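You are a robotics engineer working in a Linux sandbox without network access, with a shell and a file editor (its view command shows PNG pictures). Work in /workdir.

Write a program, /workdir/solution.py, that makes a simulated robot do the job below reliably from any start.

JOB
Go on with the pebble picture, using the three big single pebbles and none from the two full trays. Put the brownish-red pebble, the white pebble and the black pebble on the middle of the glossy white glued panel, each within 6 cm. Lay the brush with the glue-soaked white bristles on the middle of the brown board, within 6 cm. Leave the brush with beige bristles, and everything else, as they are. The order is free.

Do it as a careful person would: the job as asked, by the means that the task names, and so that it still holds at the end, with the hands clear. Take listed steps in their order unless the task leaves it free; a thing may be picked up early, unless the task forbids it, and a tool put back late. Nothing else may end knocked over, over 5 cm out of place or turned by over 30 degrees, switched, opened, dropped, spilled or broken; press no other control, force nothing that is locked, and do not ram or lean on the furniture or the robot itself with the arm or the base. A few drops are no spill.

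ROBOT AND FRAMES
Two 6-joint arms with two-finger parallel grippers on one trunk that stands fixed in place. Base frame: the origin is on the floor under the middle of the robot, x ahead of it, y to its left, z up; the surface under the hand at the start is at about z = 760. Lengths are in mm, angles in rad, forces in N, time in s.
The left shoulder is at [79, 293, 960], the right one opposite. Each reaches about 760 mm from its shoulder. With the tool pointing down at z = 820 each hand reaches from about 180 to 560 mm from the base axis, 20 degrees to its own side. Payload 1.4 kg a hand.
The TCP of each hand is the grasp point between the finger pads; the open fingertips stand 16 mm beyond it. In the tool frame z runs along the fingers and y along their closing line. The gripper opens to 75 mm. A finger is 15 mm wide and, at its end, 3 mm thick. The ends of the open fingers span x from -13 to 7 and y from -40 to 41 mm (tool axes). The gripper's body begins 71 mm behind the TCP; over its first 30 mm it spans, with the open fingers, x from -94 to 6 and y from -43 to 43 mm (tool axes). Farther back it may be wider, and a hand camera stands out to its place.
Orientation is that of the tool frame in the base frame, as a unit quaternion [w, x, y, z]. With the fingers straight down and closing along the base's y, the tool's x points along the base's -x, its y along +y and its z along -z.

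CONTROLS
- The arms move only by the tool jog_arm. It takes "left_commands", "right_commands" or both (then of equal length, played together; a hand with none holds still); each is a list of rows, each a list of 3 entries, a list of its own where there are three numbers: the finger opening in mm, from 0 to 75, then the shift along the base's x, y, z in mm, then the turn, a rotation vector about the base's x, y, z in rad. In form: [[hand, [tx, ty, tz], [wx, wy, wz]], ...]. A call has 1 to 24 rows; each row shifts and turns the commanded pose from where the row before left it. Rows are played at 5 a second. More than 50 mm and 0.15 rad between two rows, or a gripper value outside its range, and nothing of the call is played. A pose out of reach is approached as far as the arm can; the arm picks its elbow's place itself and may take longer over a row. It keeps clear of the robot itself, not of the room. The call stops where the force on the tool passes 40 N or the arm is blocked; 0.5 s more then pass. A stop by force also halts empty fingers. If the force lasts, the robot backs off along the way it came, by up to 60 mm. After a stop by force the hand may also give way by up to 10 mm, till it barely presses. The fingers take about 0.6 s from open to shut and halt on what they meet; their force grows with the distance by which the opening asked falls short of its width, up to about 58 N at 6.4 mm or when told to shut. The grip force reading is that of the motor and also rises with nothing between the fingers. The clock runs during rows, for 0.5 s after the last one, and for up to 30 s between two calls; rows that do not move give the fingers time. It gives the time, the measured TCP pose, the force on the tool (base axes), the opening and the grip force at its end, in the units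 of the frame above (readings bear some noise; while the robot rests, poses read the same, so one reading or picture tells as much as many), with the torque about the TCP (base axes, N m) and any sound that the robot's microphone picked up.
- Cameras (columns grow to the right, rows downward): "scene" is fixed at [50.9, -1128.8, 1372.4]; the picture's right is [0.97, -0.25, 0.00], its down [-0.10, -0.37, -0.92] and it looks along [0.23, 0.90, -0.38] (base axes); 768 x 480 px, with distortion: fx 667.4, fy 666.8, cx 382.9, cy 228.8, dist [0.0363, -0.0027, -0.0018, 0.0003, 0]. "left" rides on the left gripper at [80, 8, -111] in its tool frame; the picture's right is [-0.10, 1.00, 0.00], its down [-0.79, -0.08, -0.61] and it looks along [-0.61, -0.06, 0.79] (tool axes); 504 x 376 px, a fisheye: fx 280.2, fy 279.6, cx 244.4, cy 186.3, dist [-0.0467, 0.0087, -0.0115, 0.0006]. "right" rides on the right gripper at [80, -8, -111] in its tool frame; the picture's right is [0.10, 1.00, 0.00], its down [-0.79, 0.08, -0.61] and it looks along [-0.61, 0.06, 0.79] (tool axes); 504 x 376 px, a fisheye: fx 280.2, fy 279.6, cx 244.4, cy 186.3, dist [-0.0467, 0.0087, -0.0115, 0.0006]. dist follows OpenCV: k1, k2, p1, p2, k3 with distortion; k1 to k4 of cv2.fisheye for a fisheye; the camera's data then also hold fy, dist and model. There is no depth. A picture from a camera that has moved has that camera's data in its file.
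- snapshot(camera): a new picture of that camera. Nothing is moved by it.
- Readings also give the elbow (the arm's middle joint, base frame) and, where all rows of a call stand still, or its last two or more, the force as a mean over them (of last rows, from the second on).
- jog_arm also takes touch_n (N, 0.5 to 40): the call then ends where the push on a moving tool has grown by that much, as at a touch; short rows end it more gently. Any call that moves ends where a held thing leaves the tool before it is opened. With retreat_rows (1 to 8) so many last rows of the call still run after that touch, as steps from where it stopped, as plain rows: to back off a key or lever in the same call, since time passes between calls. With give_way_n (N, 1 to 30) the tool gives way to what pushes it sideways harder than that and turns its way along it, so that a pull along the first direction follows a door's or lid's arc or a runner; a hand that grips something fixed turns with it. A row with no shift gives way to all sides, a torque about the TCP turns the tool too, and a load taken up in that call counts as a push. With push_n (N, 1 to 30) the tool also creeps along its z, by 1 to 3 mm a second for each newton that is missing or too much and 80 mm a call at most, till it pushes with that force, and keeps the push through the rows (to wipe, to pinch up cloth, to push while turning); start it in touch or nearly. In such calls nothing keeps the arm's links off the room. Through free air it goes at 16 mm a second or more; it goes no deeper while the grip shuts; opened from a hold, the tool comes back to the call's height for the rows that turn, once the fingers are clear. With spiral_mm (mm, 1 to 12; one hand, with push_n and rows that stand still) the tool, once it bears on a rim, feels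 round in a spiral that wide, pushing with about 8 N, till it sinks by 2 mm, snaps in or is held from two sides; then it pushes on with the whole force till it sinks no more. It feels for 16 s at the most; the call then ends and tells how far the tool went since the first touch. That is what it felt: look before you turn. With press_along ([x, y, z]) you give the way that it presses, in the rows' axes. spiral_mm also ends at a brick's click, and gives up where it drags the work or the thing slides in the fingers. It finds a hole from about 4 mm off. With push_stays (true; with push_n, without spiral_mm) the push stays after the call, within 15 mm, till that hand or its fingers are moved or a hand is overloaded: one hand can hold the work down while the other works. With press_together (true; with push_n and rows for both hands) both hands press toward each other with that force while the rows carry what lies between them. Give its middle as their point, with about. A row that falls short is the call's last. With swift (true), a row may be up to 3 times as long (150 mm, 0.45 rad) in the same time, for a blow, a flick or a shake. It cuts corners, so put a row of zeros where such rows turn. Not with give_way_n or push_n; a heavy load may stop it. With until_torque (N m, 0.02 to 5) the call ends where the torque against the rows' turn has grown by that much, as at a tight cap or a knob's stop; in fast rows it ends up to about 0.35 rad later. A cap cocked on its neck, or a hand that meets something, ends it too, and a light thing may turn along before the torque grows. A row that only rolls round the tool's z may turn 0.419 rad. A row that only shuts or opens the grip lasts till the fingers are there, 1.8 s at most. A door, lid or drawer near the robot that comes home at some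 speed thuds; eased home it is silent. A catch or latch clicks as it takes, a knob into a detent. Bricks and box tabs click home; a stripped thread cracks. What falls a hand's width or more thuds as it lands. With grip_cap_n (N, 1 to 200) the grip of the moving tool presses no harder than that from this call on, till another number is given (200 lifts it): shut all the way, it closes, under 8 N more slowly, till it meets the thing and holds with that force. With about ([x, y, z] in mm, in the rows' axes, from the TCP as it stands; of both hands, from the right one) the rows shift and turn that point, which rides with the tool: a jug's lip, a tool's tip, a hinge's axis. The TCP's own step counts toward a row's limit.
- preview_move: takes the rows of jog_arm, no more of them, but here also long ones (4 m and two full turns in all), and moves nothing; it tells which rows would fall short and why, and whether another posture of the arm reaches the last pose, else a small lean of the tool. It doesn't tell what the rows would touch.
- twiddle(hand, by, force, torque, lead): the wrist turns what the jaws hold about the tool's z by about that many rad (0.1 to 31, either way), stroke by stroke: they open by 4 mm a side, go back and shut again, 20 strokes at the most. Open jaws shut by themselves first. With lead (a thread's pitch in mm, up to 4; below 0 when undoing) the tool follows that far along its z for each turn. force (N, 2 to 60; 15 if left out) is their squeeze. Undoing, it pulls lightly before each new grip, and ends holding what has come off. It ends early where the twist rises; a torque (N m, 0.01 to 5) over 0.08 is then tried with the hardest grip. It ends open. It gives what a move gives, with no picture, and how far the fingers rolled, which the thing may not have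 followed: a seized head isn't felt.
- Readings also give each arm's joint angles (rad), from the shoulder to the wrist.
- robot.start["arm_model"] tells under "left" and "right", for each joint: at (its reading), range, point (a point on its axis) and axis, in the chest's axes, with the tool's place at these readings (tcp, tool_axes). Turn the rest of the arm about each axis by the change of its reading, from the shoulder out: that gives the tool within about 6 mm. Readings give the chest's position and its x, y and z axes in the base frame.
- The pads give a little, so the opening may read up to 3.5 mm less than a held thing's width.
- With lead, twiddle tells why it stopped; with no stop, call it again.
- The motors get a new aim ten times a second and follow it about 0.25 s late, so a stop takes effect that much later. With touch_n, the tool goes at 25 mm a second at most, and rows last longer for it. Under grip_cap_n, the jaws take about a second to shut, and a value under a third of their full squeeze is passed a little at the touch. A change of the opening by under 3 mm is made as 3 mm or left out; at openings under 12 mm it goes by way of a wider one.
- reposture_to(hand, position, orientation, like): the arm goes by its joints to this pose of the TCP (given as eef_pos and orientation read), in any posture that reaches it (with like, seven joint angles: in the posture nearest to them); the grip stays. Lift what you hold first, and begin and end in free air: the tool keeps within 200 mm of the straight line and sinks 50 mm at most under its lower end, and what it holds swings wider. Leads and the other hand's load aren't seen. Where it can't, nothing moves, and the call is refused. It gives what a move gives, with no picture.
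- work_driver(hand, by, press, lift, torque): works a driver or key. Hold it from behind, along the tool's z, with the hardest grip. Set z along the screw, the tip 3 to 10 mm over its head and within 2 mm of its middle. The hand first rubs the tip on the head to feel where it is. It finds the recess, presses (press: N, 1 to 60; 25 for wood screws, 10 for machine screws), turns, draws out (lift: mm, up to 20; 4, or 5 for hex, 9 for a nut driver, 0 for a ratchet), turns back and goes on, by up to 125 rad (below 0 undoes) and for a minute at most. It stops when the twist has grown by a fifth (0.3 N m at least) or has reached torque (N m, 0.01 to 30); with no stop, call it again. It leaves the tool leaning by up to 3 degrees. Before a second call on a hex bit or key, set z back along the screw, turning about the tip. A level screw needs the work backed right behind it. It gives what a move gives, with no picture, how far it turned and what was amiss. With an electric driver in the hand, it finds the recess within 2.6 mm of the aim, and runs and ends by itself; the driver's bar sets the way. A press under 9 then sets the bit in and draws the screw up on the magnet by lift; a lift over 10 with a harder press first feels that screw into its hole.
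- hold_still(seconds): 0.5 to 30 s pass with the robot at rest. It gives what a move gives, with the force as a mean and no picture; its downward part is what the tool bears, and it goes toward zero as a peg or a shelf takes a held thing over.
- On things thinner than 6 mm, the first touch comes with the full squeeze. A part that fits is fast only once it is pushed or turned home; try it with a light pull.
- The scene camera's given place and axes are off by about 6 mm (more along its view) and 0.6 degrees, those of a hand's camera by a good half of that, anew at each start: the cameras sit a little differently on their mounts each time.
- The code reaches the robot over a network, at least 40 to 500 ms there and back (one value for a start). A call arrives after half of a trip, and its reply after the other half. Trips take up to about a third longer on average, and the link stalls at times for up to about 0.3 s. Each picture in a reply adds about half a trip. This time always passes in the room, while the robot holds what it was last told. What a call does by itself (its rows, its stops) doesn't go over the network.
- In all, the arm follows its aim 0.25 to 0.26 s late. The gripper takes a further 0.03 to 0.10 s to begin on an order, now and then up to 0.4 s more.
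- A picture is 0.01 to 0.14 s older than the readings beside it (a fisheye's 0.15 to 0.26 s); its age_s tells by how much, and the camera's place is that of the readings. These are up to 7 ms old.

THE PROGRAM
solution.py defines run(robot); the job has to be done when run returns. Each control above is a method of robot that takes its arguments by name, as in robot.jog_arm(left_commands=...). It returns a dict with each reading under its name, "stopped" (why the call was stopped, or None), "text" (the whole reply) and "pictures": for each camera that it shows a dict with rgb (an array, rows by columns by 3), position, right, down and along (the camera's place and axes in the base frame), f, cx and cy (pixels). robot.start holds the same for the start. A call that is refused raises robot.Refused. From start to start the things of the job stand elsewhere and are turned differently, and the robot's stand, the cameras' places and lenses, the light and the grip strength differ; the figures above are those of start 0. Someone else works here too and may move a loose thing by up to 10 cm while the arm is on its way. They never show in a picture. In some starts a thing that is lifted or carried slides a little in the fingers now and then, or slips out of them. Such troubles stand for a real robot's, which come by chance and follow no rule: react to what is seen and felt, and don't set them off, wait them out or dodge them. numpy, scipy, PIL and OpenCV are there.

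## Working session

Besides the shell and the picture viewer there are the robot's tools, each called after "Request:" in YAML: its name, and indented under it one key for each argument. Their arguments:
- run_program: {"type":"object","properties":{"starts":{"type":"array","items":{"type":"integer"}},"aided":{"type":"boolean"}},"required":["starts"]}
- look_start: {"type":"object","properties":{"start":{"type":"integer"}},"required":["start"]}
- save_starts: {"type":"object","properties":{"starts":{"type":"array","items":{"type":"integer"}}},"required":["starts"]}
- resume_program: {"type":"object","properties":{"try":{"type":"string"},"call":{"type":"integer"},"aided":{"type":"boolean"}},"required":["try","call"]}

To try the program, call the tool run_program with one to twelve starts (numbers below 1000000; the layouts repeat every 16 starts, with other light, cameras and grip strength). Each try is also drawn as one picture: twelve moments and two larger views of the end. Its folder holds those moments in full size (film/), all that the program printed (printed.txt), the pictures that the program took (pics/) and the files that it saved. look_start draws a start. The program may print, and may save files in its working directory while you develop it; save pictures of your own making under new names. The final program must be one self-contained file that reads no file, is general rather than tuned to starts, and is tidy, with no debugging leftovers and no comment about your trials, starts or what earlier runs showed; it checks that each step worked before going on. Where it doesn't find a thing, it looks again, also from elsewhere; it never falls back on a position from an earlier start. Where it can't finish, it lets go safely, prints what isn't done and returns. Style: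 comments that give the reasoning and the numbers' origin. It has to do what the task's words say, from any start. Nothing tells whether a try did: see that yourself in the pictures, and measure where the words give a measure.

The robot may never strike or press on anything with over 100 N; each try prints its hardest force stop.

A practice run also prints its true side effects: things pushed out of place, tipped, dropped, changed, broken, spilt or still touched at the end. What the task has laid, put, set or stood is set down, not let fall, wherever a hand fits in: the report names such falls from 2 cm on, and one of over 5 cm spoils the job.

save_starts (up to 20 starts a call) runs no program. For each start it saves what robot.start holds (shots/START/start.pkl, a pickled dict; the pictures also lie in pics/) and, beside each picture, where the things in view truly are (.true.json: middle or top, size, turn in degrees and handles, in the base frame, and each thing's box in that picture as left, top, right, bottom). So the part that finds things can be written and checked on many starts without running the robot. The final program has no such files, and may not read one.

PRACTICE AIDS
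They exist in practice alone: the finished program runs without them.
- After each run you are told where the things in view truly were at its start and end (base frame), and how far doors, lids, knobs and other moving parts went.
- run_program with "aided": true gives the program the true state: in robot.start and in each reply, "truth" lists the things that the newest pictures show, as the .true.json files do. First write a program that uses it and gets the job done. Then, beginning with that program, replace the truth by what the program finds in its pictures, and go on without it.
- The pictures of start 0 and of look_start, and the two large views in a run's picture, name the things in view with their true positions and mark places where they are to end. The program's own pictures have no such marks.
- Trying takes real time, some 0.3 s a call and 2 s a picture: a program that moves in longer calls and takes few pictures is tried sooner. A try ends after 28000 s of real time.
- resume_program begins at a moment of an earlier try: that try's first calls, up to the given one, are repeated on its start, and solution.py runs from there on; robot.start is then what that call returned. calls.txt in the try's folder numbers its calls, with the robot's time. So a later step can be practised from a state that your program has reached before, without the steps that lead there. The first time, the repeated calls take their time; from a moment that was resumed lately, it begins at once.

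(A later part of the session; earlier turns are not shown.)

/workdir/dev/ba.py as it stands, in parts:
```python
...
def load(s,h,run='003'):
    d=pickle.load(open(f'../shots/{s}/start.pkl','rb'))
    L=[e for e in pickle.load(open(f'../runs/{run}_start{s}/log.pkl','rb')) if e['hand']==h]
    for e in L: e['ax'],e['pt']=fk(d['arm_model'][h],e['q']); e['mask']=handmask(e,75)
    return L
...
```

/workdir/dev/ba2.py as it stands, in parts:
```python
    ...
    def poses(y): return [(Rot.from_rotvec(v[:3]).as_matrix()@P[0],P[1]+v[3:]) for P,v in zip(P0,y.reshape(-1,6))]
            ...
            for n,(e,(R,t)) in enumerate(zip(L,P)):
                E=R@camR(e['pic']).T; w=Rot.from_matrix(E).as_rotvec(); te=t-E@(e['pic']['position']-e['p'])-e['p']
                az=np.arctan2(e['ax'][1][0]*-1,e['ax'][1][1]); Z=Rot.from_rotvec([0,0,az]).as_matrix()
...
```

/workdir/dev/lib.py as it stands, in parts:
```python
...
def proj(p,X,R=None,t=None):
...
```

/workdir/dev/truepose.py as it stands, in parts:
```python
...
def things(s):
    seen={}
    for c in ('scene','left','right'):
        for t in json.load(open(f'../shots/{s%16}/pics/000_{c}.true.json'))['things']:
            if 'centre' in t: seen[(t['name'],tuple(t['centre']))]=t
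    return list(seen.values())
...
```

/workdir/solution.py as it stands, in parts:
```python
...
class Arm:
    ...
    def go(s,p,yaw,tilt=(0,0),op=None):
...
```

View /tmp/a.png

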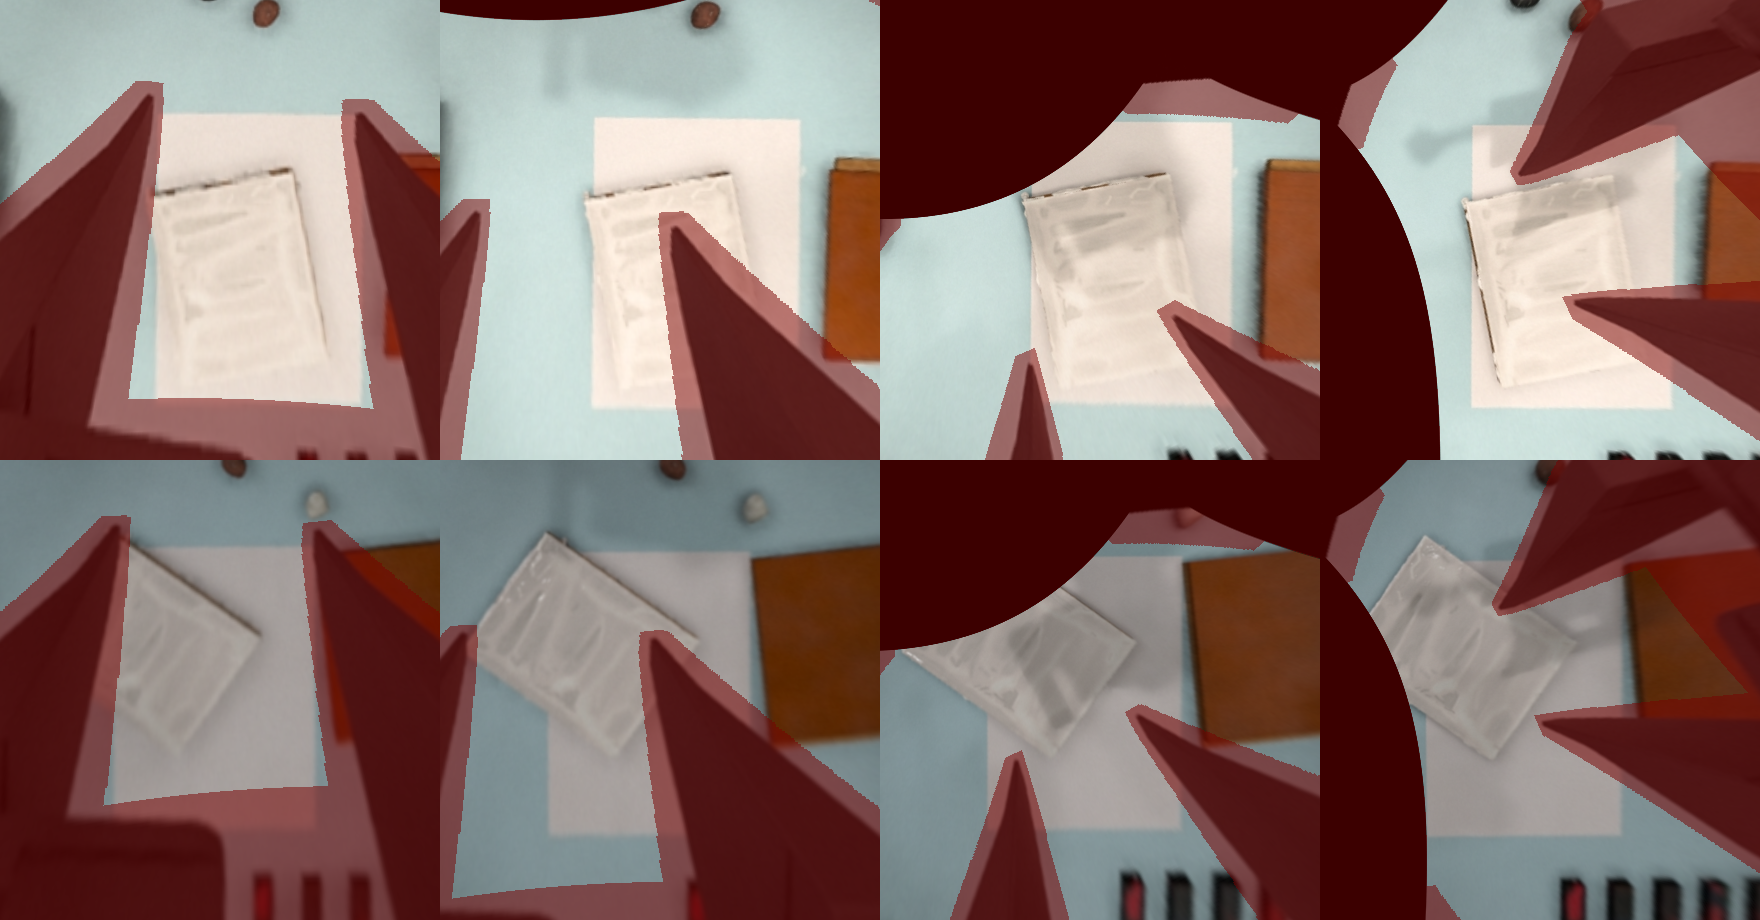

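Request:
save_starts:
  starts: [16,17,18,19,20,21,22,23,24,25,26,27,28,29,30,31,32,33,34,35]

```text
shots/16: start.pkl, pics/000_scene.true.json, pics/000_right.true.json, pics/000_left.true.json
shots/17: start.pkl, pics/000_scene.true.json, pics/000_right.true.json, pics/000_left.true.json
shots/18: start.pkl, pics/000_scene.true.json, pics/000_right.true.json, pics/000_left.true.json
shots/19: start.pkl, pics/000_scene.true.json, pics/000_right.true.json, pics/000_left.true.json
shots/20: start.pkl, pics/000_scene.true.json, pics/000_right.true.json, pics/000_left.true.json
shots/21: start.pkl, pics/000_scene.true.json, pics/000_right.true.json, pics/000_left.true.json
shots/22: start.pkl, pics/000_scene.true.json, pics/000_right.true.json, pics/000_left.true.json
shots/23: start.pkl, pics/000_scene.true.json, pics/000_right.true.json, pics/000_left.true.json
shots/24: start.pkl, pics/000_scene.true.json, pics/000_right.true.json, pics/000_left.true.json
shots/25: start.pkl, pics/000_scene.true.json, pics/000_right.true.json, pics/000_left.true.json
shots/26: start.pkl, pics/000_scene.true.json, pics/000_right.true.json, pics/000_left.true.json
shots/27: start.pkl, pics/000_scene.true.json, pics/000_right.true.json, pics/000_left.true.json
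shots/28: start.pkl, pics/000_scene.true.json, pics/000_right.true.json, pics/000_left.true.json
shots/29: start.pkl, pics/000_scene.true.json, pics/000_right.true.json, pics/000_left.true.json
shots/30: start.pkl, pics/000_scene.true.json, pics/000_right.true.json, pics/000_left.true.json
shots/31: start.pkl, pics/000_scene.true.json, pics/000_right.true.json, pics/000_left.true.json
shots/32: start.pkl, pics/000_scene.true.json, pics/000_right.true.json, pics/000_left.true.json
shots/33: start.pkl, pics/000_scene.true.json, pics/000_right.true.json, pics/000_left.true.json
shots/34: start.pkl, pics/000_scene.true.json, pics/000_right.true.json, pics/000_left.true.json
shots/35: start.pkl, pics/000_scene.true.json, pics/000_right.true.json, pics/000_left.true.json
```

```bash
cd /workdir/dev; cat > tips.py <<'E'
from lib import *
np.set_printoptions(precision=2,suppress=True,linewidth=170)
def tip(p,g,uv):
    u,v=np.round(uv).astype(int); W=cv2.resize(g[v-18:v+22,u-20:u+20],None,fx=4,fy=4,interpolation=cv2.INTER_CUBIC)
    lo,hi=np.percentile(W,[8,65]); 
    if np.percentile(W[:20],5)<.8*hi: return None
    k,lab,st,_=cv2.connectedComponentsWithStats((W<(lo+hi)/2).astype(np.uint8)); r,c=np.nonzero(lab==1+st[1:,4].argmax())
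    return np.array([(c[r<r.min()+16].mean()+.5)/4-.5+u-20,r.min()/4-.5+v-18])
for h in('left','right'):
    D=[]
    for s in range(36):
        d=pickle.load(open(f'../shots/{s}/start.pkl','rb')); p=d['pictures'][h]; q=d[h+'_orientation']; R=Rot.from_quat(q[1:]+q[:1]).as_matrix()
        g=cv2.GaussianBlur(p['rgb'].max(2).astype(np.float32),(0,0),.6); o=[]
        for sg in(-1,1):
            uv=proj(p,d[h+'_eef_pos']+R@[5.5,39*sg,16]); t=tip(p,g,uv); o+=list(t-uv) if t is not None else [np.nan]*2
        D.append(o)
    D=np.array(D); print(h,np.isfinite(D).sum(0),np.nanmean(D,0),np.nanstd(D,0),'sep',np.nanmean(D[:,2]-D[:,0]),np.nanstd(D[:,2]-D[:,0]),'rowdiff',np.nanstd(D[:,1]-D[:,3]))
print({(pickle.load(open(f'../shots/{s}/start.pkl','rb'))['pictures']['left']['f'],pickle.load(open(f'../shots/{s}/start.pkl','rb'))['pictures']['left']['rgb'].shape) for s in range(36)})
ims=[cv2.resize(pickle.load(open(f'../shots/{s}/start.pkl','rb'))['pictures']['right']['rgb'][:290],None,fx=.7,fy=.7,interpolation=cv2.INTER_AREA) for s in range(16,36)]
cv2.imwrite('/tmp/a.png',np.vstack([np.hstack(ims[i:i+5]) for i in range(0,20,5)])[:,:,::-1])
E
python3 tips.py
```

```text
left [30 30 30 30] [-0.67 -1.77  1.93 -2.45] [5.28 4.56 5.42 4.99] sep 3.1740407419674797 6.999775493854313 rowdiff 3.4242852315045855
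right [31 31 31 31] [-1.14 -1.39  1.3  -0.71] [5.83 4.22 4.28 4.15] sep 2.170435672470558 5.771963249115057 rowdiff 1.307976408575147
{(280.2, (376, 504, 3))}
```

View /tmp/a.png

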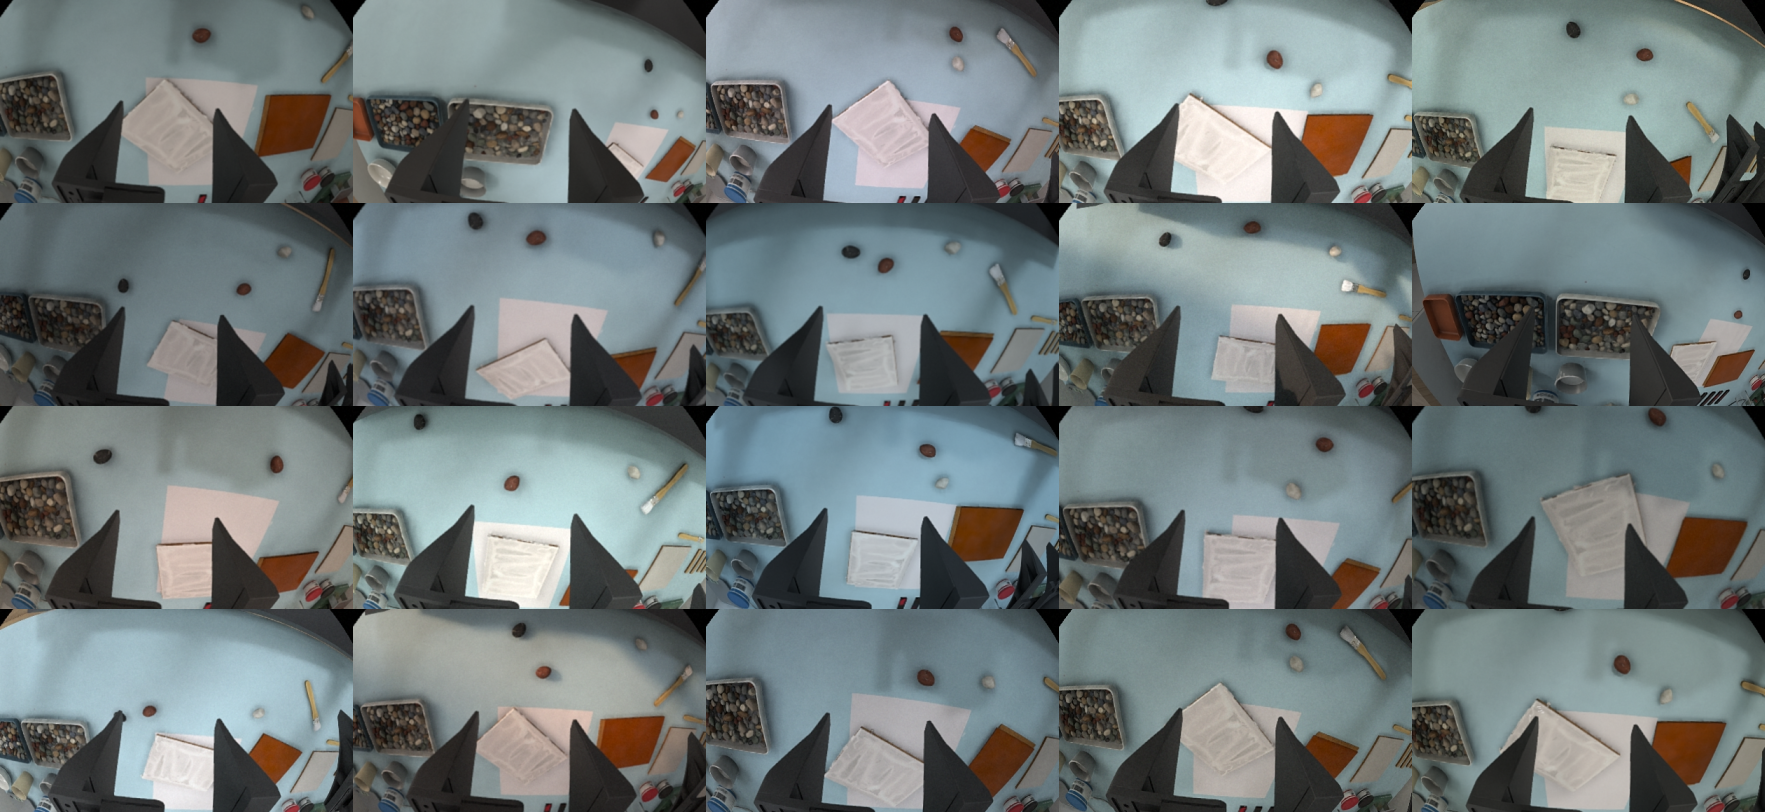

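```bash
cd /workdir/dev; sed -i "s/    D=np.array(D); print.*/    D=np.array(D); m=np.nanmedian(D,0); print(h,m,1.48*np.nanmedian(abs(D-m),0),'sep',np.nanmedian(D[:,2]-D[:,0]),np.sort(D[:,2]-D[:,0]).round())/" tips.py; python3 tips.py; python3 - <<'E'
import pickle,numpy as np,json
for s in range(16,36):
    d=pickle.load(open(f'../shots/{s}/start.pkl','rb'))
    T={}
    for c in('scene','left','right'):
        for t in json.load(open(f'../shots/{s}/pics/000_{c}.true.json'))['things']:
            if t['name'] in('glue brush',): T[t['name']]=t['centre']
    print(s,np.round(d['left_eef_pos']),np.round(d['right_eef_pos']),np.round(d['left_orientation'],1),np.round(d['right_orientation'],1),d['left_opening'],T)
E
```

```text
left [-0.29 -1.59  1.64 -1.96] [3.44 4.29 6.17 4.03] sep 3.8534610373655767 [-24.  -6.  -3.  -2.   1.   1.   2.   3.   3.   3.   3.   4.   4.   4.   5.   5.   5.   6.   7.   9.   9.  10.  10.  11.  11.  nan  nan  nan  nan  nan  nan  nan  nan
  nan  nan  nan]
right [-0.24 -1.36  1.27 -0.79] [4.71 3.56 3.86 3.33] sep 1.304451655146238 [-13.  -6.  -3.  -3.  -1.  -1.  -1.  -1.   0.   0.   1.   1.   1.   1.   2.   2.   3.   4.   4.   5.   6.   6.   6.   6.   7.  11.  21.  nan  nan  nan  nan  nan  nan
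  nan  nan  nan]
{(280.2, (376, 504, 3))}
16 [310. 126. 969.] [ 357. -168.  958.] [0. 0. 1. 0.] [ 0. -0.  1.  0.] 74.9 {'glue brush': [299.0, 225.0, 764.0]}
17 [358. 164. 935.] [ 262. -461. 1004.] [-0.  0.  1.  0.] [ 0.  0.  1. -0.] 74.9 {'glue brush': [295.0, 247.0, 764.0]}
18 [344. 196. 974.] [ 300. -144.  993.] [0. 0. 1. 0.] [-0.  0.  1.  0.] 75.0 {'glue brush': [241.0, 160.0, 764.0]}
19 [ 286.  175. 1022.] [ 317. -100.  934.] [ 0. -0.  1.  0.] [-0. -0.  1.  0.] 75.0 {'glue brush': [291.0, 308.0, 764.0]}
20 [316. 103. 934.] [ 307. -129.  986.] [ 0.  0.  1. -0.] [ 0. -0.  1.  0.] 74.9 {'glue brush': [409.0, 162.0, 764.0]}
21 [391. 209. 934.] [ 314. -119.  999.] [ 0.  0.  1. -0.] [ 0.  0.  1. -0.] 74.9 {'glue brush': [277.0, 209.0, 764.0]}
22 [352. 182. 934.] [ 312. -118.  963.] [0. 0. 1. 0.] [0. 0. 1. 0.] 75.0 {'glue brush': [278.0, 260.0, 764.0]}
23 [325. 220. 988.] [269. -36. 973.] [-0.  0.  1. -0.] [-0. -0.  1. -0.] 75.0 {'glue brush': [323.0, 278.0, 764.0]}
24 [312. 120. 976.] [ 290. -164. 1017.] [0. 0. 1. 0.] [ 0. -0.  1.  0.] 74.9 {'glue brush': [327.0, 173.0, 764.0]}
25 [336. 206. 986.] [ 280. -436.  998.] [ 0.  0.  1. -0.] [-0.  0.  1. -0.] 75.0 {'glue brush': [307.0, 199.0, 764.0]}
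26 [286. 175. 992.] [ 357. -165.  933.] [0. 0. 1. 0.] [-0.  0.  1.  0.] 75.1 {'glue brush': [284.0, 262.0, 764.0]}
27 [ 295.  157. 1021.] [266. -67. 969.] [0. 0. 1. 0.] [ 0. -0.  1. -0.] 75.0 {'glue brush': [266.0, 241.0, 764.0]}
28 [363. 157. 934.] [ 308. -126.  990.] [0. 0. 1. 0.] [-0. -0.  1.  0.] 75.0 {'glue brush': [209.0, 229.0, 764.0]}
29 [399. 220. 934.] [ 318. -102.  934.] [ 0.  0.  1. -0.] [ 0. -0.  1.  0.] 75.1 {'glue brush': [274.0, 295.0, 764.0]}
30 [339. 202. 983.] [ 369. -138.  934.] [-0.  0.  1. -0.] [ 0. -0.  1.  0.] 75.0 {'glue brush': [226.0, 269.0, 764.0]}
31 [262.  74. 988.] [ 283. -177. 1015.] [-0.  0.  1. -0.] [0. 0. 1. 0.] 75.0 {'glue brush': [334.0, 189.0, 764.0]}
32 [316. 112. 984.] [ 294. -157. 1009.] [0. 0. 1. 0.] [0. 0. 1. 0.] 75.0 {'glue brush': [299.0, 225.0, 764.0]}
33 [309. 124. 956.] [ 357. -166.  934.] [0. 0. 1. 0.] [ 0. -0.  1.  0.] 74.9 {'glue brush': [295.0, 247.0, 764.0]}
34 [ 302.  141. 1010.] [ 315. -108.  971.] [-0. -0.  1. -0.] [-0. -0.  1.  0.] 75.0 {'glue brush': [241.0, 160.0, 764.0]}
35 [339. 204. 933.] [324. -81. 934.] [ 0. -0.  1.  0.] [ 0. -0.  1. -0.] 75.0 {'glue brush': [291.0, 308.0, 764.0]}
```

```bash
cd /workdir/dev; cat > v2.py <<'E'
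from ba import *
np.set_printoptions(precision=2,suppress=True,linewidth=170)
D=pickle.load(open('free.pkl','rb')); rows=[]
for s in(1,3,7):
    L=D[s,'left'][0]; row=[]
    for name,n in(('glue brush',0),('glue brush',4),('paint brush',0)):
        th=[t for t in things(s) if t['name']==name][0]; e=L[n]; R,t=e['true']; y=np.radians(th['yaw'])
        b,a=np.meshgrid(np.arange(-30,30,1/3),np.arange(-100,100,1/3),indexing='ij')
        X=np.stack([th['centre'][0]+a*np.cos(y)-b*np.sin(y),th['centre'][1]+a*np.sin(y)+b*np.cos(y),a*0+766],-1)
        uv=proj(e['pic'],X,R,t).astype(np.float32); im=cv2.remap(e['pic']['rgb'],uv[...,0],uv[...,1],cv2.INTER_CUBIC)
        l=np.log(im+8.); ref=np.median(l[:20].reshape(-1,3),0)
        f=lambda u:(lambda d:np.array([d.mean(),d[0]-d[1],d[1]-d[2]]))(l[78:102,300+3*u-20:300+3*u+20].mean((0,1))-ref)
        print(s,name,'handle',f(-30),'ferrule',f(42),'bristle',f(68))
        for u in range(-80,81,20): cv2.line(im,(300+3*u,0),(300+3*u,12),(255,0,0))
        row.append(im)
    rows.append(np.hstack(row))
cv2.imwrite('/tmp/a.png',np.vstack(rows)[:,:,::-1])
E
python3 v2.py
```

```text
1 glue brush handle [-0.21  0.3   0.44] ferrule [-0.1   0.17  0.11] bristle [0.13 0.13 0.03]
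1 glue brush handle [-0.28  0.31  0.43] ferrule [-0.09  0.17  0.12] bristle [0.22 0.13 0.03]
1 paint brush handle [-0.06  0.28  0.43] ferrule [0.03 0.17 0.13] bristle [0.07 0.2  0.27]
3 glue brush handle [-0.39  0.32  0.42] ferrule [-0.16  0.18  0.11] bristle [0.28 0.14 0.02]
3 glue brush handle [-0.39  0.31  0.42] ferrule [-0.17  0.17  0.11] bristle [0.3  0.13 0.03]
3 paint brush handle [-0.08  0.31  0.44] ferrule [-0.05  0.16  0.09] bristle [0.01 0.22 0.28]
7 glue brush handle [-0.15  0.28  0.42] ferrule [0.   0.15 0.07] bristle [0.18 0.12 0.03]
7 glue brush handle [-0.17  0.28  0.43] ferrule [-0.17  0.16  0.1 ] bristle [-0.02  0.12  0.04]
7 paint brush handle [-0.07  0.28  0.42] ferrule [-0.02  0.21  0.21] bristle [-0.01  0.2   0.22]
```

View /tmp/a.png

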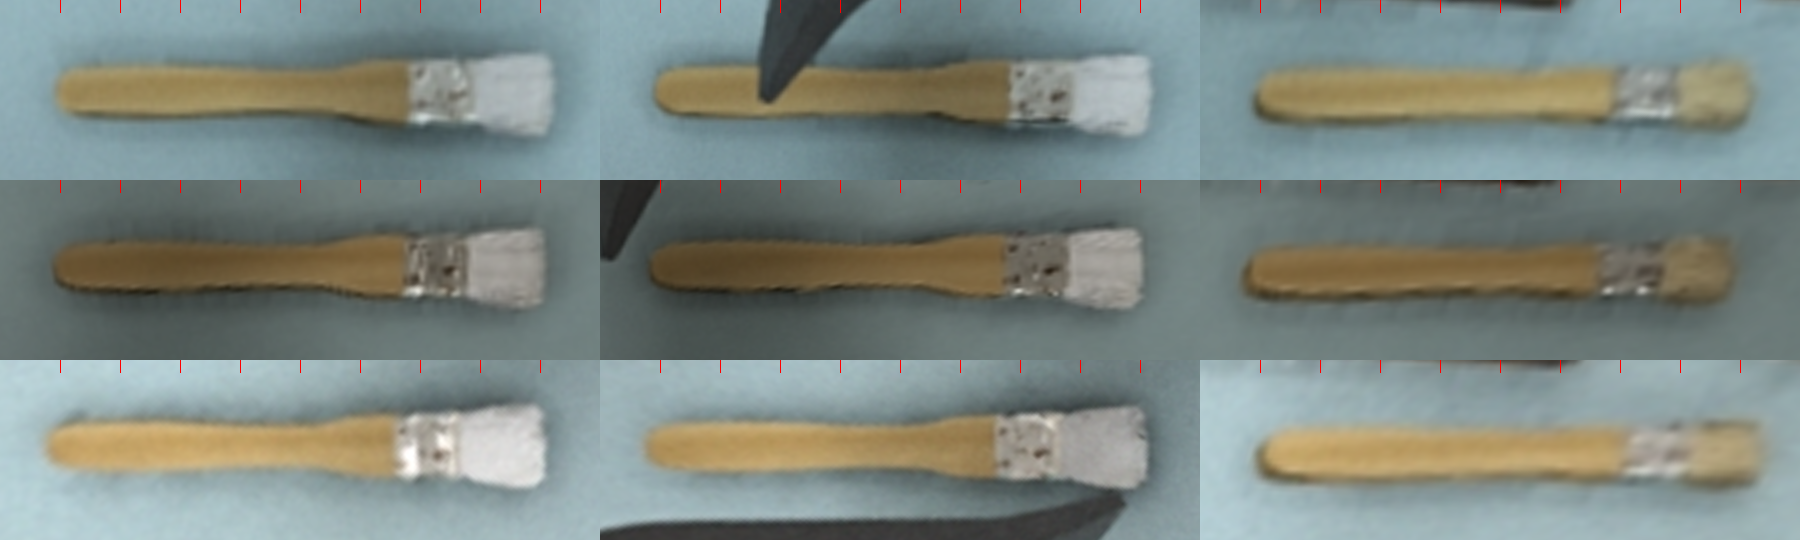

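```bash
cd /workdir/dev; cat > p1_base.py <<'E'
"""Three loose pebbles onto the glued panel, the glue brush onto the brown board.

Each hand first photographs the bench from several poses. These pictures show where things lie
and, by their overlap, how far the hand truly is from its readings. Each thing is then looked at
again from close by, gripped just above the bench, carried low, set down by touch and checked in
a new picture. Lengths are in mm, angles in rad, forces in N, all in the base frame.
"""
from dataclasses import dataclass

import cv2
import numpy as np
from scipy.spatial.transform import Rotation

# ---------------------------------------------------------------------------------------------
# The room and the robot

BENCH = 760.0                       # height of the bench, as given
PLATE_TOP = BENCH + 8               # the panel and the board are 8 thick
TIP = 16.0                          # the fingertips stand this far beyond the TCP
OPEN = 75.0
# The beam that carries both arms overhangs the bench (triangulated in the scene camera's pictures).
BEAM_FRONT, BEAM_BOTTOM, BEAM_TOP, BEAM_END = 162.0, 800.0, 860.0, 436.0

# Link lengths, read from the arm model: each arm turns about a vertical axis at ARM_BASE, has
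# three parallel pitch joints, then a side-swing joint and a roll joint that cross at the wrist.
SIDE = {"left": 1, "right": -1}
ARM_BASE = {hand: np.array([60.0, 300.0 * side, 960.0]) for hand, side in SIDE.items()}
SHOULDER_OFFSET, UPPER_ARM, FOREARM, WRIST_DROP, FOREARM_BEND = 20.0, 264.0, 252.3, 73.6, 0.243
WRIST_TO_TCP = np.array([44.0, 0.0, 167.3])     # tool axes
UP = np.array([0.0, 0.0, 1.0])
TOOL_DOWN = np.diag([-1.0, 1.0, -1.0])


def turn(vector):
    """Rotation matrix (or matrices) of rotation vectors."""
    return Rotation.from_rotvec(vector).as_matrix()


def attitude(yaw, pitch=0.0, roll=0.0):
    """Tool orientation(s). Yaw 0 has the camera on the robot's side; a positive pitch swings the
    fingers away from the camera about their closing line; roll puts one fingertip lower."""
    angles = np.stack(np.broadcast_arrays(yaw, -np.asarray(pitch), roll), -1)
    return Rotation.from_euler("ZYX", angles).as_matrix() @ TOOL_DOWN


def wrap(angle, period=2 * np.pi):
    return (angle + period / 2) % period - period / 2


def azimuth(hand, point):
    offset = np.asarray(point)[..., :2] - ARM_BASE[hand][:2]
    return np.arctan2(offset[..., 1], offset[..., 0])


class Posture:
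    """Inverse kinematics, elbow up, for one pose of the TCP or for an array of them."""

    def __init__(self, hand, position, orientation):
        base = ARM_BASE[hand]
        self.wrist = position - orientation @ WRIST_TO_TCP
        heading = azimuth(hand, self.wrist)[..., None]
        out = np.cos(heading) * [1, 0, 0] + np.sin(heading) * [0, 1, 0]
        self.pitch_axis = np.cross(UP, out)
        self.roll_axis = orientation[..., 2]

        def dot(a, b):
            return (a * b).sum(-1, keepdims=True)

        lean = np.arctan2(dot(self.roll_axis, out), -dot(self.roll_axis, UP))
        self.swing_axis = np.cos(lean) * out + np.sin(lean) * UP
        self.shoulder = base + SHOULDER_OFFSET * out
        self.knuckle = self.wrist + WRIST_DROP * (np.cos(lean) * UP - np.sin(lean) * out)
        span = self.knuckle - self.shoulder
        stretch = np.sqrt(dot(span, span))
        rise = np.arctan2(dot(span, UP), dot(span, out))

        def corner(near, far):
            return np.arccos(np.clip((near**2 + stretch**2 - far**2) / (2 * near * stretch), -1, 1))

        upper = rise + corner(UPPER_ARM, FOREARM)
        self.elbow = self.shoulder + UPPER_ARM * (np.cos(upper) * out + np.sin(upper) * UP)
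        ahead = -orientation[..., 0]
        self.stretch = stretch[..., 0]
        self.flex = (rise - corner(FOREARM, UPPER_ARM) + np.pi / 2 - FOREARM_BEND - lean)[..., 0]
        self.swing = np.arcsin(dot(self.roll_axis, self.pitch_axis))[..., 0]
        self.roll = np.arctan2(dot(np.cross(ahead, self.swing_axis), self.roll_axis),
                               dot(self.swing_axis, ahead))[..., 0]

    def reachable(self):
        """The joints' ranges (1.54, 1.54, 2.06; stretch 516) less room for the reading errors."""
        return ((self.stretch < 496) & (self.stretch > 190) & (abs(self.flex) < 1.42)
                & (abs(self.swing) < 1.3) & (abs(self.roll) < 1.92))


class Errors:
    """How one hand and its camera truly lie against their readings.

    The values are the zero offsets of the five joints after the first (which only turns the
    hand's whole map), the wrist's sag per 100 mm of lever, the height of the arm over the bench,
    and the shift and turn of the camera on its mount. SPREAD holds their expected sizes: 2 to 6
    degrees in all at the hand, mostly from the wrist; about 3.5 mm and 0.35 degrees at the camera.
    """
    SPREAD = np.array([0.015, 0.02, 0.05, 0.035, 0.04, 0.012, 4.0] + [2.2] * 3 + [0.004] * 3)

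    def __init__(self, hand, values=None):
        self.hand = hand
        self.values = np.zeros(len(self.SPREAD)) if values is None else values
        self.mount_shift, self.mount_turn = self.values[7:10], turn(self.values[10:13])
        # The TCP is read about right straight ahead of the shoulder; that anchors the map.
        home = np.array([330.0, ARM_BASE[hand][1], 850.0])
        rotation, shift = self._joint_motion(home, TOOL_DOWN)
        self.anchor = home - (rotation @ home + shift) + self.values[6] * UP

    def _joint_motion(self, position, orientation):
        arm = Posture(self.hand, position, orientation)
        offsets = self.values[:5].copy()
        offsets[2] += self.values[5] * np.cross(arm.wrist - arm.knuckle, -UP) @ arm.pitch_axis / 100
        axes = np.array([arm.pitch_axis] * 3 + [arm.swing_axis, arm.roll_axis])
        points = arm.shoulder, arm.elbow, arm.knuckle, arm.wrist, arm.wrist
        rotation, shift = np.eye(3), np.zeros(3)
        for step, point in zip(turn(axes * offsets[:, None]), points):
            shift = shift + rotation @ (point - step @ point)
            rotation = rotation @ step
        return rotation, shift

    def true_pose(self, position, orientation):
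        rotation, shift = self._joint_motion(position, orientation)
        return rotation @ position + shift + self.anchor, rotation @ orientation

    def reading_for(self, position, orientation):
        """The inverse of true_pose; the errors change slowly, so a few rounds find it."""
        p, r = np.array(position, float), orientation
        for _ in range(4):
            true_p, true_r = self.true_pose(p, r)
            p, r = p + position - true_p, orientation @ true_r.T @ r
        return p, r


def finger_corners(opening):
    """Corners of the two wedge-shaped fingers in tool axes, [2, n, 3], from the given sizes and
    their outline in the hand cameras: 3 thick at the tip, 25 at the root."""
    outline = np.array([(6, 0, TIP), (6, 3, TIP), (-4, 0, TIP), (-4, 3, TIP), (6, 25, -52),
                        (6, 25, -66), (-45, 0, -34), (-94, 0, -54), (-20, 25, -66)], float)
    outline[:, 1] += opening / 2
    return np.array([outline * [1, -1, 1], outline])


# ---------------------------------------------------------------------------------------------
# Pictures

class View:
    """A picture of a hand's fisheye camera, with the readings under which it was taken."""

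    def __init__(self, picture, mount, opening, errors):
        self.lens = picture
        self.rgb = np.ascontiguousarray(picture["rgb"][..., :3])
        self.mount, self.opening = mount, opening
        place, axes = self.read_camera(picture)
        self.read_orientation = axes @ mount[1].T
        self.read_position = place - self.read_orientation @ mount[0]
        self.correct(errors)

    @staticmethod
    def read_camera(picture):
        axes = np.array([picture["right"], picture["down"], picture["along"]], float).T
        return np.array(picture["position"], float), Rotation.from_matrix(axes).as_matrix()

    def correct(self, errors):
        self.tcp, self.tool = errors.true_pose(self.read_position, self.read_orientation)
        self.place = self.tcp + self.tool @ (self.mount[0] + errors.mount_shift)
        self.axes = self.tool @ self.mount[1] @ errors.mount_turn

    def _distortion(self, angle):
        k, square = self.lens["dist"], angle * angle
        return 1 + square * (k[0] + square * (k[1] + square * (k[2] + square * k[3])))

    def pixels(self, points):
        local = (points - self.place) @ self.axes
        radius = np.hypot(local[..., 0], local[..., 1]) + 1e-9
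        angle = np.minimum(np.arctan2(radius, local[..., 2]), 1.3)      # 1.3: beyond the picture
        scale = (angle * self._distortion(angle) / radius)[..., None]
        lens = self.lens
        return local[..., :2] * scale * [lens["f"], lens["fy"]] + [lens["cx"], lens["cy"]]

    def rays(self, pixels):
        """Directions of pixels in the camera's own axes."""
        lens = self.lens
        flat = (pixels - [lens["cx"], lens["cy"]]) / [lens["f"], lens["fy"]]
        radius = np.linalg.norm(flat, axis=-1, keepdims=True) + 1e-9
        angle = radius
        for _ in range(8):
            angle = radius / self._distortion(angle)
        return np.concatenate([flat / radius * np.sin(angle), np.cos(angle)], -1)

    def tool_pixels(self, points):
        return self.pixels(self.tcp + np.asarray(points, float) @ self.tool.T)

    def clear_pixels(self):
        """Mask of the pixels that show neither the hand itself nor the lens's black rim."""
        height, width = self.rgb.shape[:2]
        hidden = np.zeros((height, width), np.uint8)
        palm = [(x, y, z) for x in (6, -94) for y in (-50, 50) for z in (-58, -130)] + [(-94, 0, -44)]
        for part in (*finger_corners(self.opening), palm):
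            cv2.fillConvexPoly(hidden, cv2.convexHull(self.tool_pixels(part).astype(np.int32)), 1)
        rows, columns = np.mgrid[:height, :width]
        hidden[np.hypot(columns - self.lens["cx"], rows - self.lens["cy"]) > 0.97 * self.lens["f"]] = 1
        hidden[rows > self.tool_pixels((-94, 0, -44))[1]] = 1
        return 1 - cv2.dilate(hidden, np.ones((9, 9), np.uint8))


def behind_beam(camera, points):
    """Whether the robot's beam hides these points of the bench from a camera at that place."""
    share = np.clip((BEAM_TOP - points[..., 2]) / (camera[..., 2] - points[..., 2]), 0, 1)
    crossing = points + share[..., None] * (camera - points)
    return ((np.minimum(crossing[..., 0], points[..., 0]) < BEAM_FRONT)
            & (abs(crossing[..., 1]) < BEAM_END + 15))


class TopView:
    """A view redrawn as a map of a level plane: rows run along x, columns along y.

    Colours are kept as logarithms, so that exposure and colour cast are mere offsets:
    light (mean), red (red over green) and yellow (green over blue).
    """

    def __init__(self, view, area, height, step, slant=1.9):
        x0, x1, y0, y1 = area
        self.view, self.step, self.origin, self.height = view, step, np.array([x0, y0], float), height
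        x, y = np.meshgrid(np.arange(x0, x1, step), np.arange(y0, y1, step), indexing="ij")
        points = np.stack([x, y, np.full(x.shape, height)], -1)
        self.pixels = view.pixels(points).astype(np.float32)
        smooth = cv2.GaussianBlur(view.rgb.astype(np.float32), (0, 0), 0.6)
        # The offset of 8 grey levels keeps the grain of black areas from counting as colour.
        log = np.log(cv2.remap(smooth, self.pixels, None, cv2.INTER_LINEAR) + 8)
        self.colour = log @ np.float32([[1 / 3, 1, 0], [1 / 3, -1, 1], [1 / 3, 0, -1]])
        self.seen = cv2.remap(view.clear_pixels(), self.pixels, None, cv2.INTER_NEAREST) > 0
        self.seen &= ~behind_beam(view.place, points - [4, 0, 0])
        # Flatter lines of sight smear things too much to measure them.
        self.seen &= np.hypot(x - view.place[0], y - view.place[1]) < slant * (view.place[2] - height)

    def place(self, row_column):
        return self.origin + np.asarray(row_column) * self.step

    def index(self, xy):
        return (np.asarray(xy) - self.origin) / self.step


def square(size):
    return np.ones((size, size), np.uint8)


def blur(image, sigma):
    return cv2.GaussianBlur(np.asarray(image, np.float32), (0, 0), sigma)


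# ---------------------------------------------------------------------------------------------
# A hand finds its own errors

WORK_AREA = (165, 770, -520, 560)       # x and y range of the bench that the hands can reach
FINGERTIPS = np.array([(6.0, -39.4, TIP), (6.0, 39.4, TIP)])    # as seen with the hand open


def fingertip_pixels(views):
    """Where the open fingertips show: they stay dark while the bench passes behind them."""
    brightness = np.sort([v.rgb.max(2) / np.median(v.rgb[:140].max(2)) for v in views], 0)
    still = blur(brightness[-2], 0.6)
    found = []
    for u, v in views[0].tool_pixels(FINGERTIPS).round().astype(int):
        crop = cv2.resize(still[v - 18:v + 22, u - 20:u + 20], None, fx=4, fy=4, interpolation=cv2.INTER_CUBIC)
        dark = crop < np.percentile(crop, [5, 65]).mean()
        _, labels, stats, _ = cv2.connectedComponentsWithStats(dark.astype(np.uint8))
        rows, columns = np.nonzero(labels == 1 + stats[1:, cv2.CC_STAT_AREA].argmax())
        tip = rows < rows.min() + 16
        found.append([(columns[tip].mean() + 0.5) / 4 - 0.5 + u - 20, rows.min() / 4 - 0.5 + v - 18])
    return np.array(found)


def match_patches(a, b, reach):
    """Pixel pairs [n, 2, 2] of corners that two top views share, at most reach cells apart."""
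    half = 10
    border = half + reach + 1
    usable = np.zeros(a.seen.shape, np.uint8)
    usable[border:-border, border:-border] = 1
    usable &= cv2.erode((a.seen & b.seen).astype(np.uint8), square(2 * half + 3))
    first, second = blur(a.colour, 1), blur(b.colour, 1)
    corners = cv2.goodFeaturesToTrack(first[..., 0] + 2 * first[..., 1], 60, 0.003, 10, mask=usable, blockSize=9)
    pairs = []
    for column, row in [] if corners is None else corners[:, 0].astype(int):
        patch = first[row - half:row + half + 1, column - half:column + half + 1]
        if patch.std((0, 1)).max() < 0.035:         # no more than grain
            continue
        around = second[row - border + 1:row + border, column - border + 1:column + border]
        score = cv2.matchTemplate(around, patch, cv2.TM_CCOEFF_NORMED)
        _, best, _, (j, i) = cv2.minMaxLoc(score)
        rivals = score.copy()
        rivals[max(i - 3, 0):i + 4, max(j - 3, 0):j + 4] = -1
        # A straight edge or a repeated pattern fits in several places and tells nothing.
        if best < 0.85 or rivals.max() > best - 0.04 or not (0 < i < 2 * reach and 0 < j < 2 * reach):
            continue
        di, dj = (0.5 * (s[0] - s[2]) / (s[0] - 2 * s[1] + s[2] - 1e-9)
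                  for s in (score[i - 1:i + 2, j], score[i, j - 1:j + 2]))
        there = b.place([row + i + di - reach, column + j + dj - reach])
        pairs.append([a.pixels[row, column], b.view.pixels(np.append(there, b.height))])
    return np.array(pairs).reshape(-1, 2, 2)


def calibrate(hand, views):
    """Fit the errors under which all views agree about the bench and about the fingertips.
    Returns them with the number of corner pairs that then agree within 2.5 mm."""
    level = BENCH + 4               # most corners belong to things from 0 to 8 high
    tips = fingertip_pixels(views)
    spread = Errors.SPREAD

    def misfit(scaled, matches):
        errors = Errors(hand, scaled * spread)
        for view in views:
            view.correct(errors)
        gaps = []
        for pair, rays in matches:
            slopes = [r @ v.axes.T for v, r in zip(pair, rays)]
            slopes = [s[:, :2] / s[:, 2:] for s in slopes]
            spots = [v.place[:2] + s * (level - v.place[2]) for v, s in zip(pair, slopes)]
            # A corner's unknown height (4 mm) shifts it along the parallax, not across it.
            parallax = slopes[0] - slopes[1]
            size = np.linalg.norm(parallax, axis=1) + 1e-9
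            (gx, gy), (px, py) = (spots[0] - spots[1]).T, parallax.T / size
            gaps.append(np.c_[(gx * px + gy * py) / np.hypot(1, 4 * size), gx * py - gy * px])
        return np.concatenate(gaps + [views[0].tool_pixels(FINGERTIPS) - tips])

    scaled = np.zeros(len(spread))
    gaps = misfit(scaled, [])
    for reach in (26, 8, 5):        # cells of 1.5 mm; at first the maps differ by up to 4 cm
        tops = [TopView(view, WORK_AREA, level, 1.5, slant=1.5) for view in views]
        matches = []
        for n, a in enumerate(tops):
            for b in tops[:n]:
                pairs = match_patches(a, b, reach)
                matches.append(((a.view, b.view), (a.view.rays(pairs[:, 0]), b.view.rays(pairs[:, 1]))))
        for tolerance in (8, 4, 2, 1.5, 1.5):       # Gauss-Newton, ever stricter with outliers
            gaps = misfit(scaled, matches)
            weight = 0.4 / np.sqrt(1 + (gaps**2).sum(1) / tolerance**2)
            weight[-2:] = 1.5       # the fingertips are found to better than a pixel
            weight = np.repeat(weight, 2)
            slope = np.stack([(misfit(scaled + 1e-3 * unit, matches) - gaps).ravel() * 1e3
                              for unit in np.eye(len(spread))], 1)
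            scaled = scaled - np.linalg.lstsq(np.r_[slope * weight[:, None], np.eye(len(spread))],
                                              np.r_[gaps.ravel() * weight, scaled], rcond=None)[0]
        gaps = misfit(scaled, matches)
    return Errors(hand, scaled * spread), int((np.linalg.norm(gaps[:-2], axis=1) < 2.5).sum())

E
cat > p3_arm.py <<'E'

# ---------------------------------------------------------------------------------------------
# Moving an arm

class Arm:
    """One arm, spoken to in true poses. Every move is reckoned from the latest reading, so a
    stop or the joints' friction leaves no lasting error."""

    def __init__(self, robot, hand):
        self.robot, self.hand = robot, hand
        self.errors = Errors(hand)
        self.jaws = OPEN                # the opening last asked for
        self._note(robot.start)
        place, axes = View.read_camera(robot.start["pictures"][hand])
        self.mount = (self.read_orientation.T @ (place - self.read_position), self.read_orientation.T @ axes)

    def _note(self, reply):
        w, x, y, z = reply[self.hand + "_orientation"]
        self.read_orientation = Rotation.from_quat([x, y, z, w]).as_matrix()
        self.read_position = np.array(reply[self.hand + "_eef_pos"], float)
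        self.opening = reply[self.hand + "_opening"]
        self.stopped = reply["stopped"]

    @property
    def position(self):
        return self.errors.true_pose(self.read_position, self.read_orientation)[0]

    @property
    def orientation(self):
        return self.errors.true_pose(self.read_position, self.read_orientation)[1]

    def _play(self, rows, **options):
        for first in range(0, len(rows), 24):
            self._note(self.robot.jog_arm(**{self.hand + "_commands": rows[first:first + 24]}, **options))
            if self.stopped:
                break
        return not self.stopped

    def _angles(self, position, orientation):
        """Yaw, pitch and roll, the yaw counted the way round that the roll joint can go."""
        yaw, pitch, roll = Rotation.from_matrix(orientation @ TOOL_DOWN).as_euler("ZYX")
        heading = azimuth(self.hand, position - orientation @ WRIST_TO_TCP)
        return np.array([heading + wrap(yaw - heading), -pitch, roll])

    def _rows(self, position, orientation, stride):
        """Rows along a straight line, eased in and out so that a load is not jerked."""
        start, start_angles = self.position, self._angles(self.position, self.orientation)
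        way, swing = position - start, self._angles(position, orientation) - start_angles
        # Easing makes the fastest row 1.5 times the mean one; a row may turn by 0.15 at most.
        count = int(np.ceil(1.5 * max(np.linalg.norm(way) / stride, abs(swing).sum() / 0.14, 0.1)))
        rows, p, r = [], self.read_position, self.read_orientation
        for t in np.arange(1, count + 1) / count:
            t = t * t * (3 - 2 * t)
            next_p, next_r = self.errors.reading_for(start + t * way, attitude(*(start_angles + t * swing)))
            rows.append([self.jaws, (next_p - p).tolist(), Rotation.from_matrix(next_r @ r.T).as_rotvec().tolist()])
            p, r = next_p, next_r
        return rows

    def _rest(self):
        return [[self.jaws, [0, 0, 0], [0, 0, 0]]]

    def move(self, position, orientation=None, stride=40, within=None):
        """Go there; with within, repeat until the friction leaves less than that. False if stopped."""
        position = np.array(position, float)
        orientation = self.orientation if orientation is None else orientation
        for _ in range(5):
            if not self._play(self._rows(position, orientation, stride) + self._rest()):
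                return False
            if within is None or np.linalg.norm(self.position - position) < within:
                break
        return True

    def look(self):
        picture = self.robot.snapshot(camera=self.hand)["pictures"][self.hand]
        return View(picture, self.mount, self.opening, self.errors)

E
cat > t_survey.py <<'E'

import pickle
POSES=[(300,330,985,1.57,0),(300,170,985,1.57,0),(290,20,965,1.57,0),(330,130,980,0,0),(430,130,890,0,0),(470,170,890,1.7,0),(490,120,880,.4,.3)]
def run(robot):
    arms={h:Arm(robot,h) for h in SIDE}; log={}
    arms['right'].move([300,-400,980],attitude(0))
    for h in('left','right'):
        a=arms[h]; s=SIDE[h]; log[h]=[]
        for x,y,z,yaw,pitch in POSES:
            if not a.move([x,y*s,z],attitude(-yaw*s,pitch)): print(a.stopped)
            log[h].append(a.look().__dict__)
        a.move([300,400*s,980],attitude(0))
    pickle.dump(log,open('log.pkl','wb'))
E
cat p1_base.py p3_arm.py t_survey.py > ../solution.py; cd ..; python3 -c "
from solution import *
for x,y,z,yaw,pitch in POSES:
    P=Posture('right',np.array([x,-y,z],float),attitude(yaw,pitch)); print(P.stretch.round(),P.flex.round(2),P.swing.round(2),P.roll.round(2),P.reachable(),attitude(yaw,pitch)[:,2].round(2))
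"
```

```text
345.0 1.34 0.0 1.51 True [ 0.  0. -1.]
384.0 1.34 0.0 0.94 True [ 0.  0. -1.]
450.0 1.38 0.0 0.62 True [ 0.  0. -1.]
426.0 1.37 0.0 -0.5 True [ 0.  0. -1.]
460.0 1.23 0.0 -0.39 True [ 0.  0. -1.]
453.0 1.2 0.0 1.29 True [ 0.  0. -1.]
448.0 0.87 0.0 0.0 True [ 0.27  0.12 -0.96]
```

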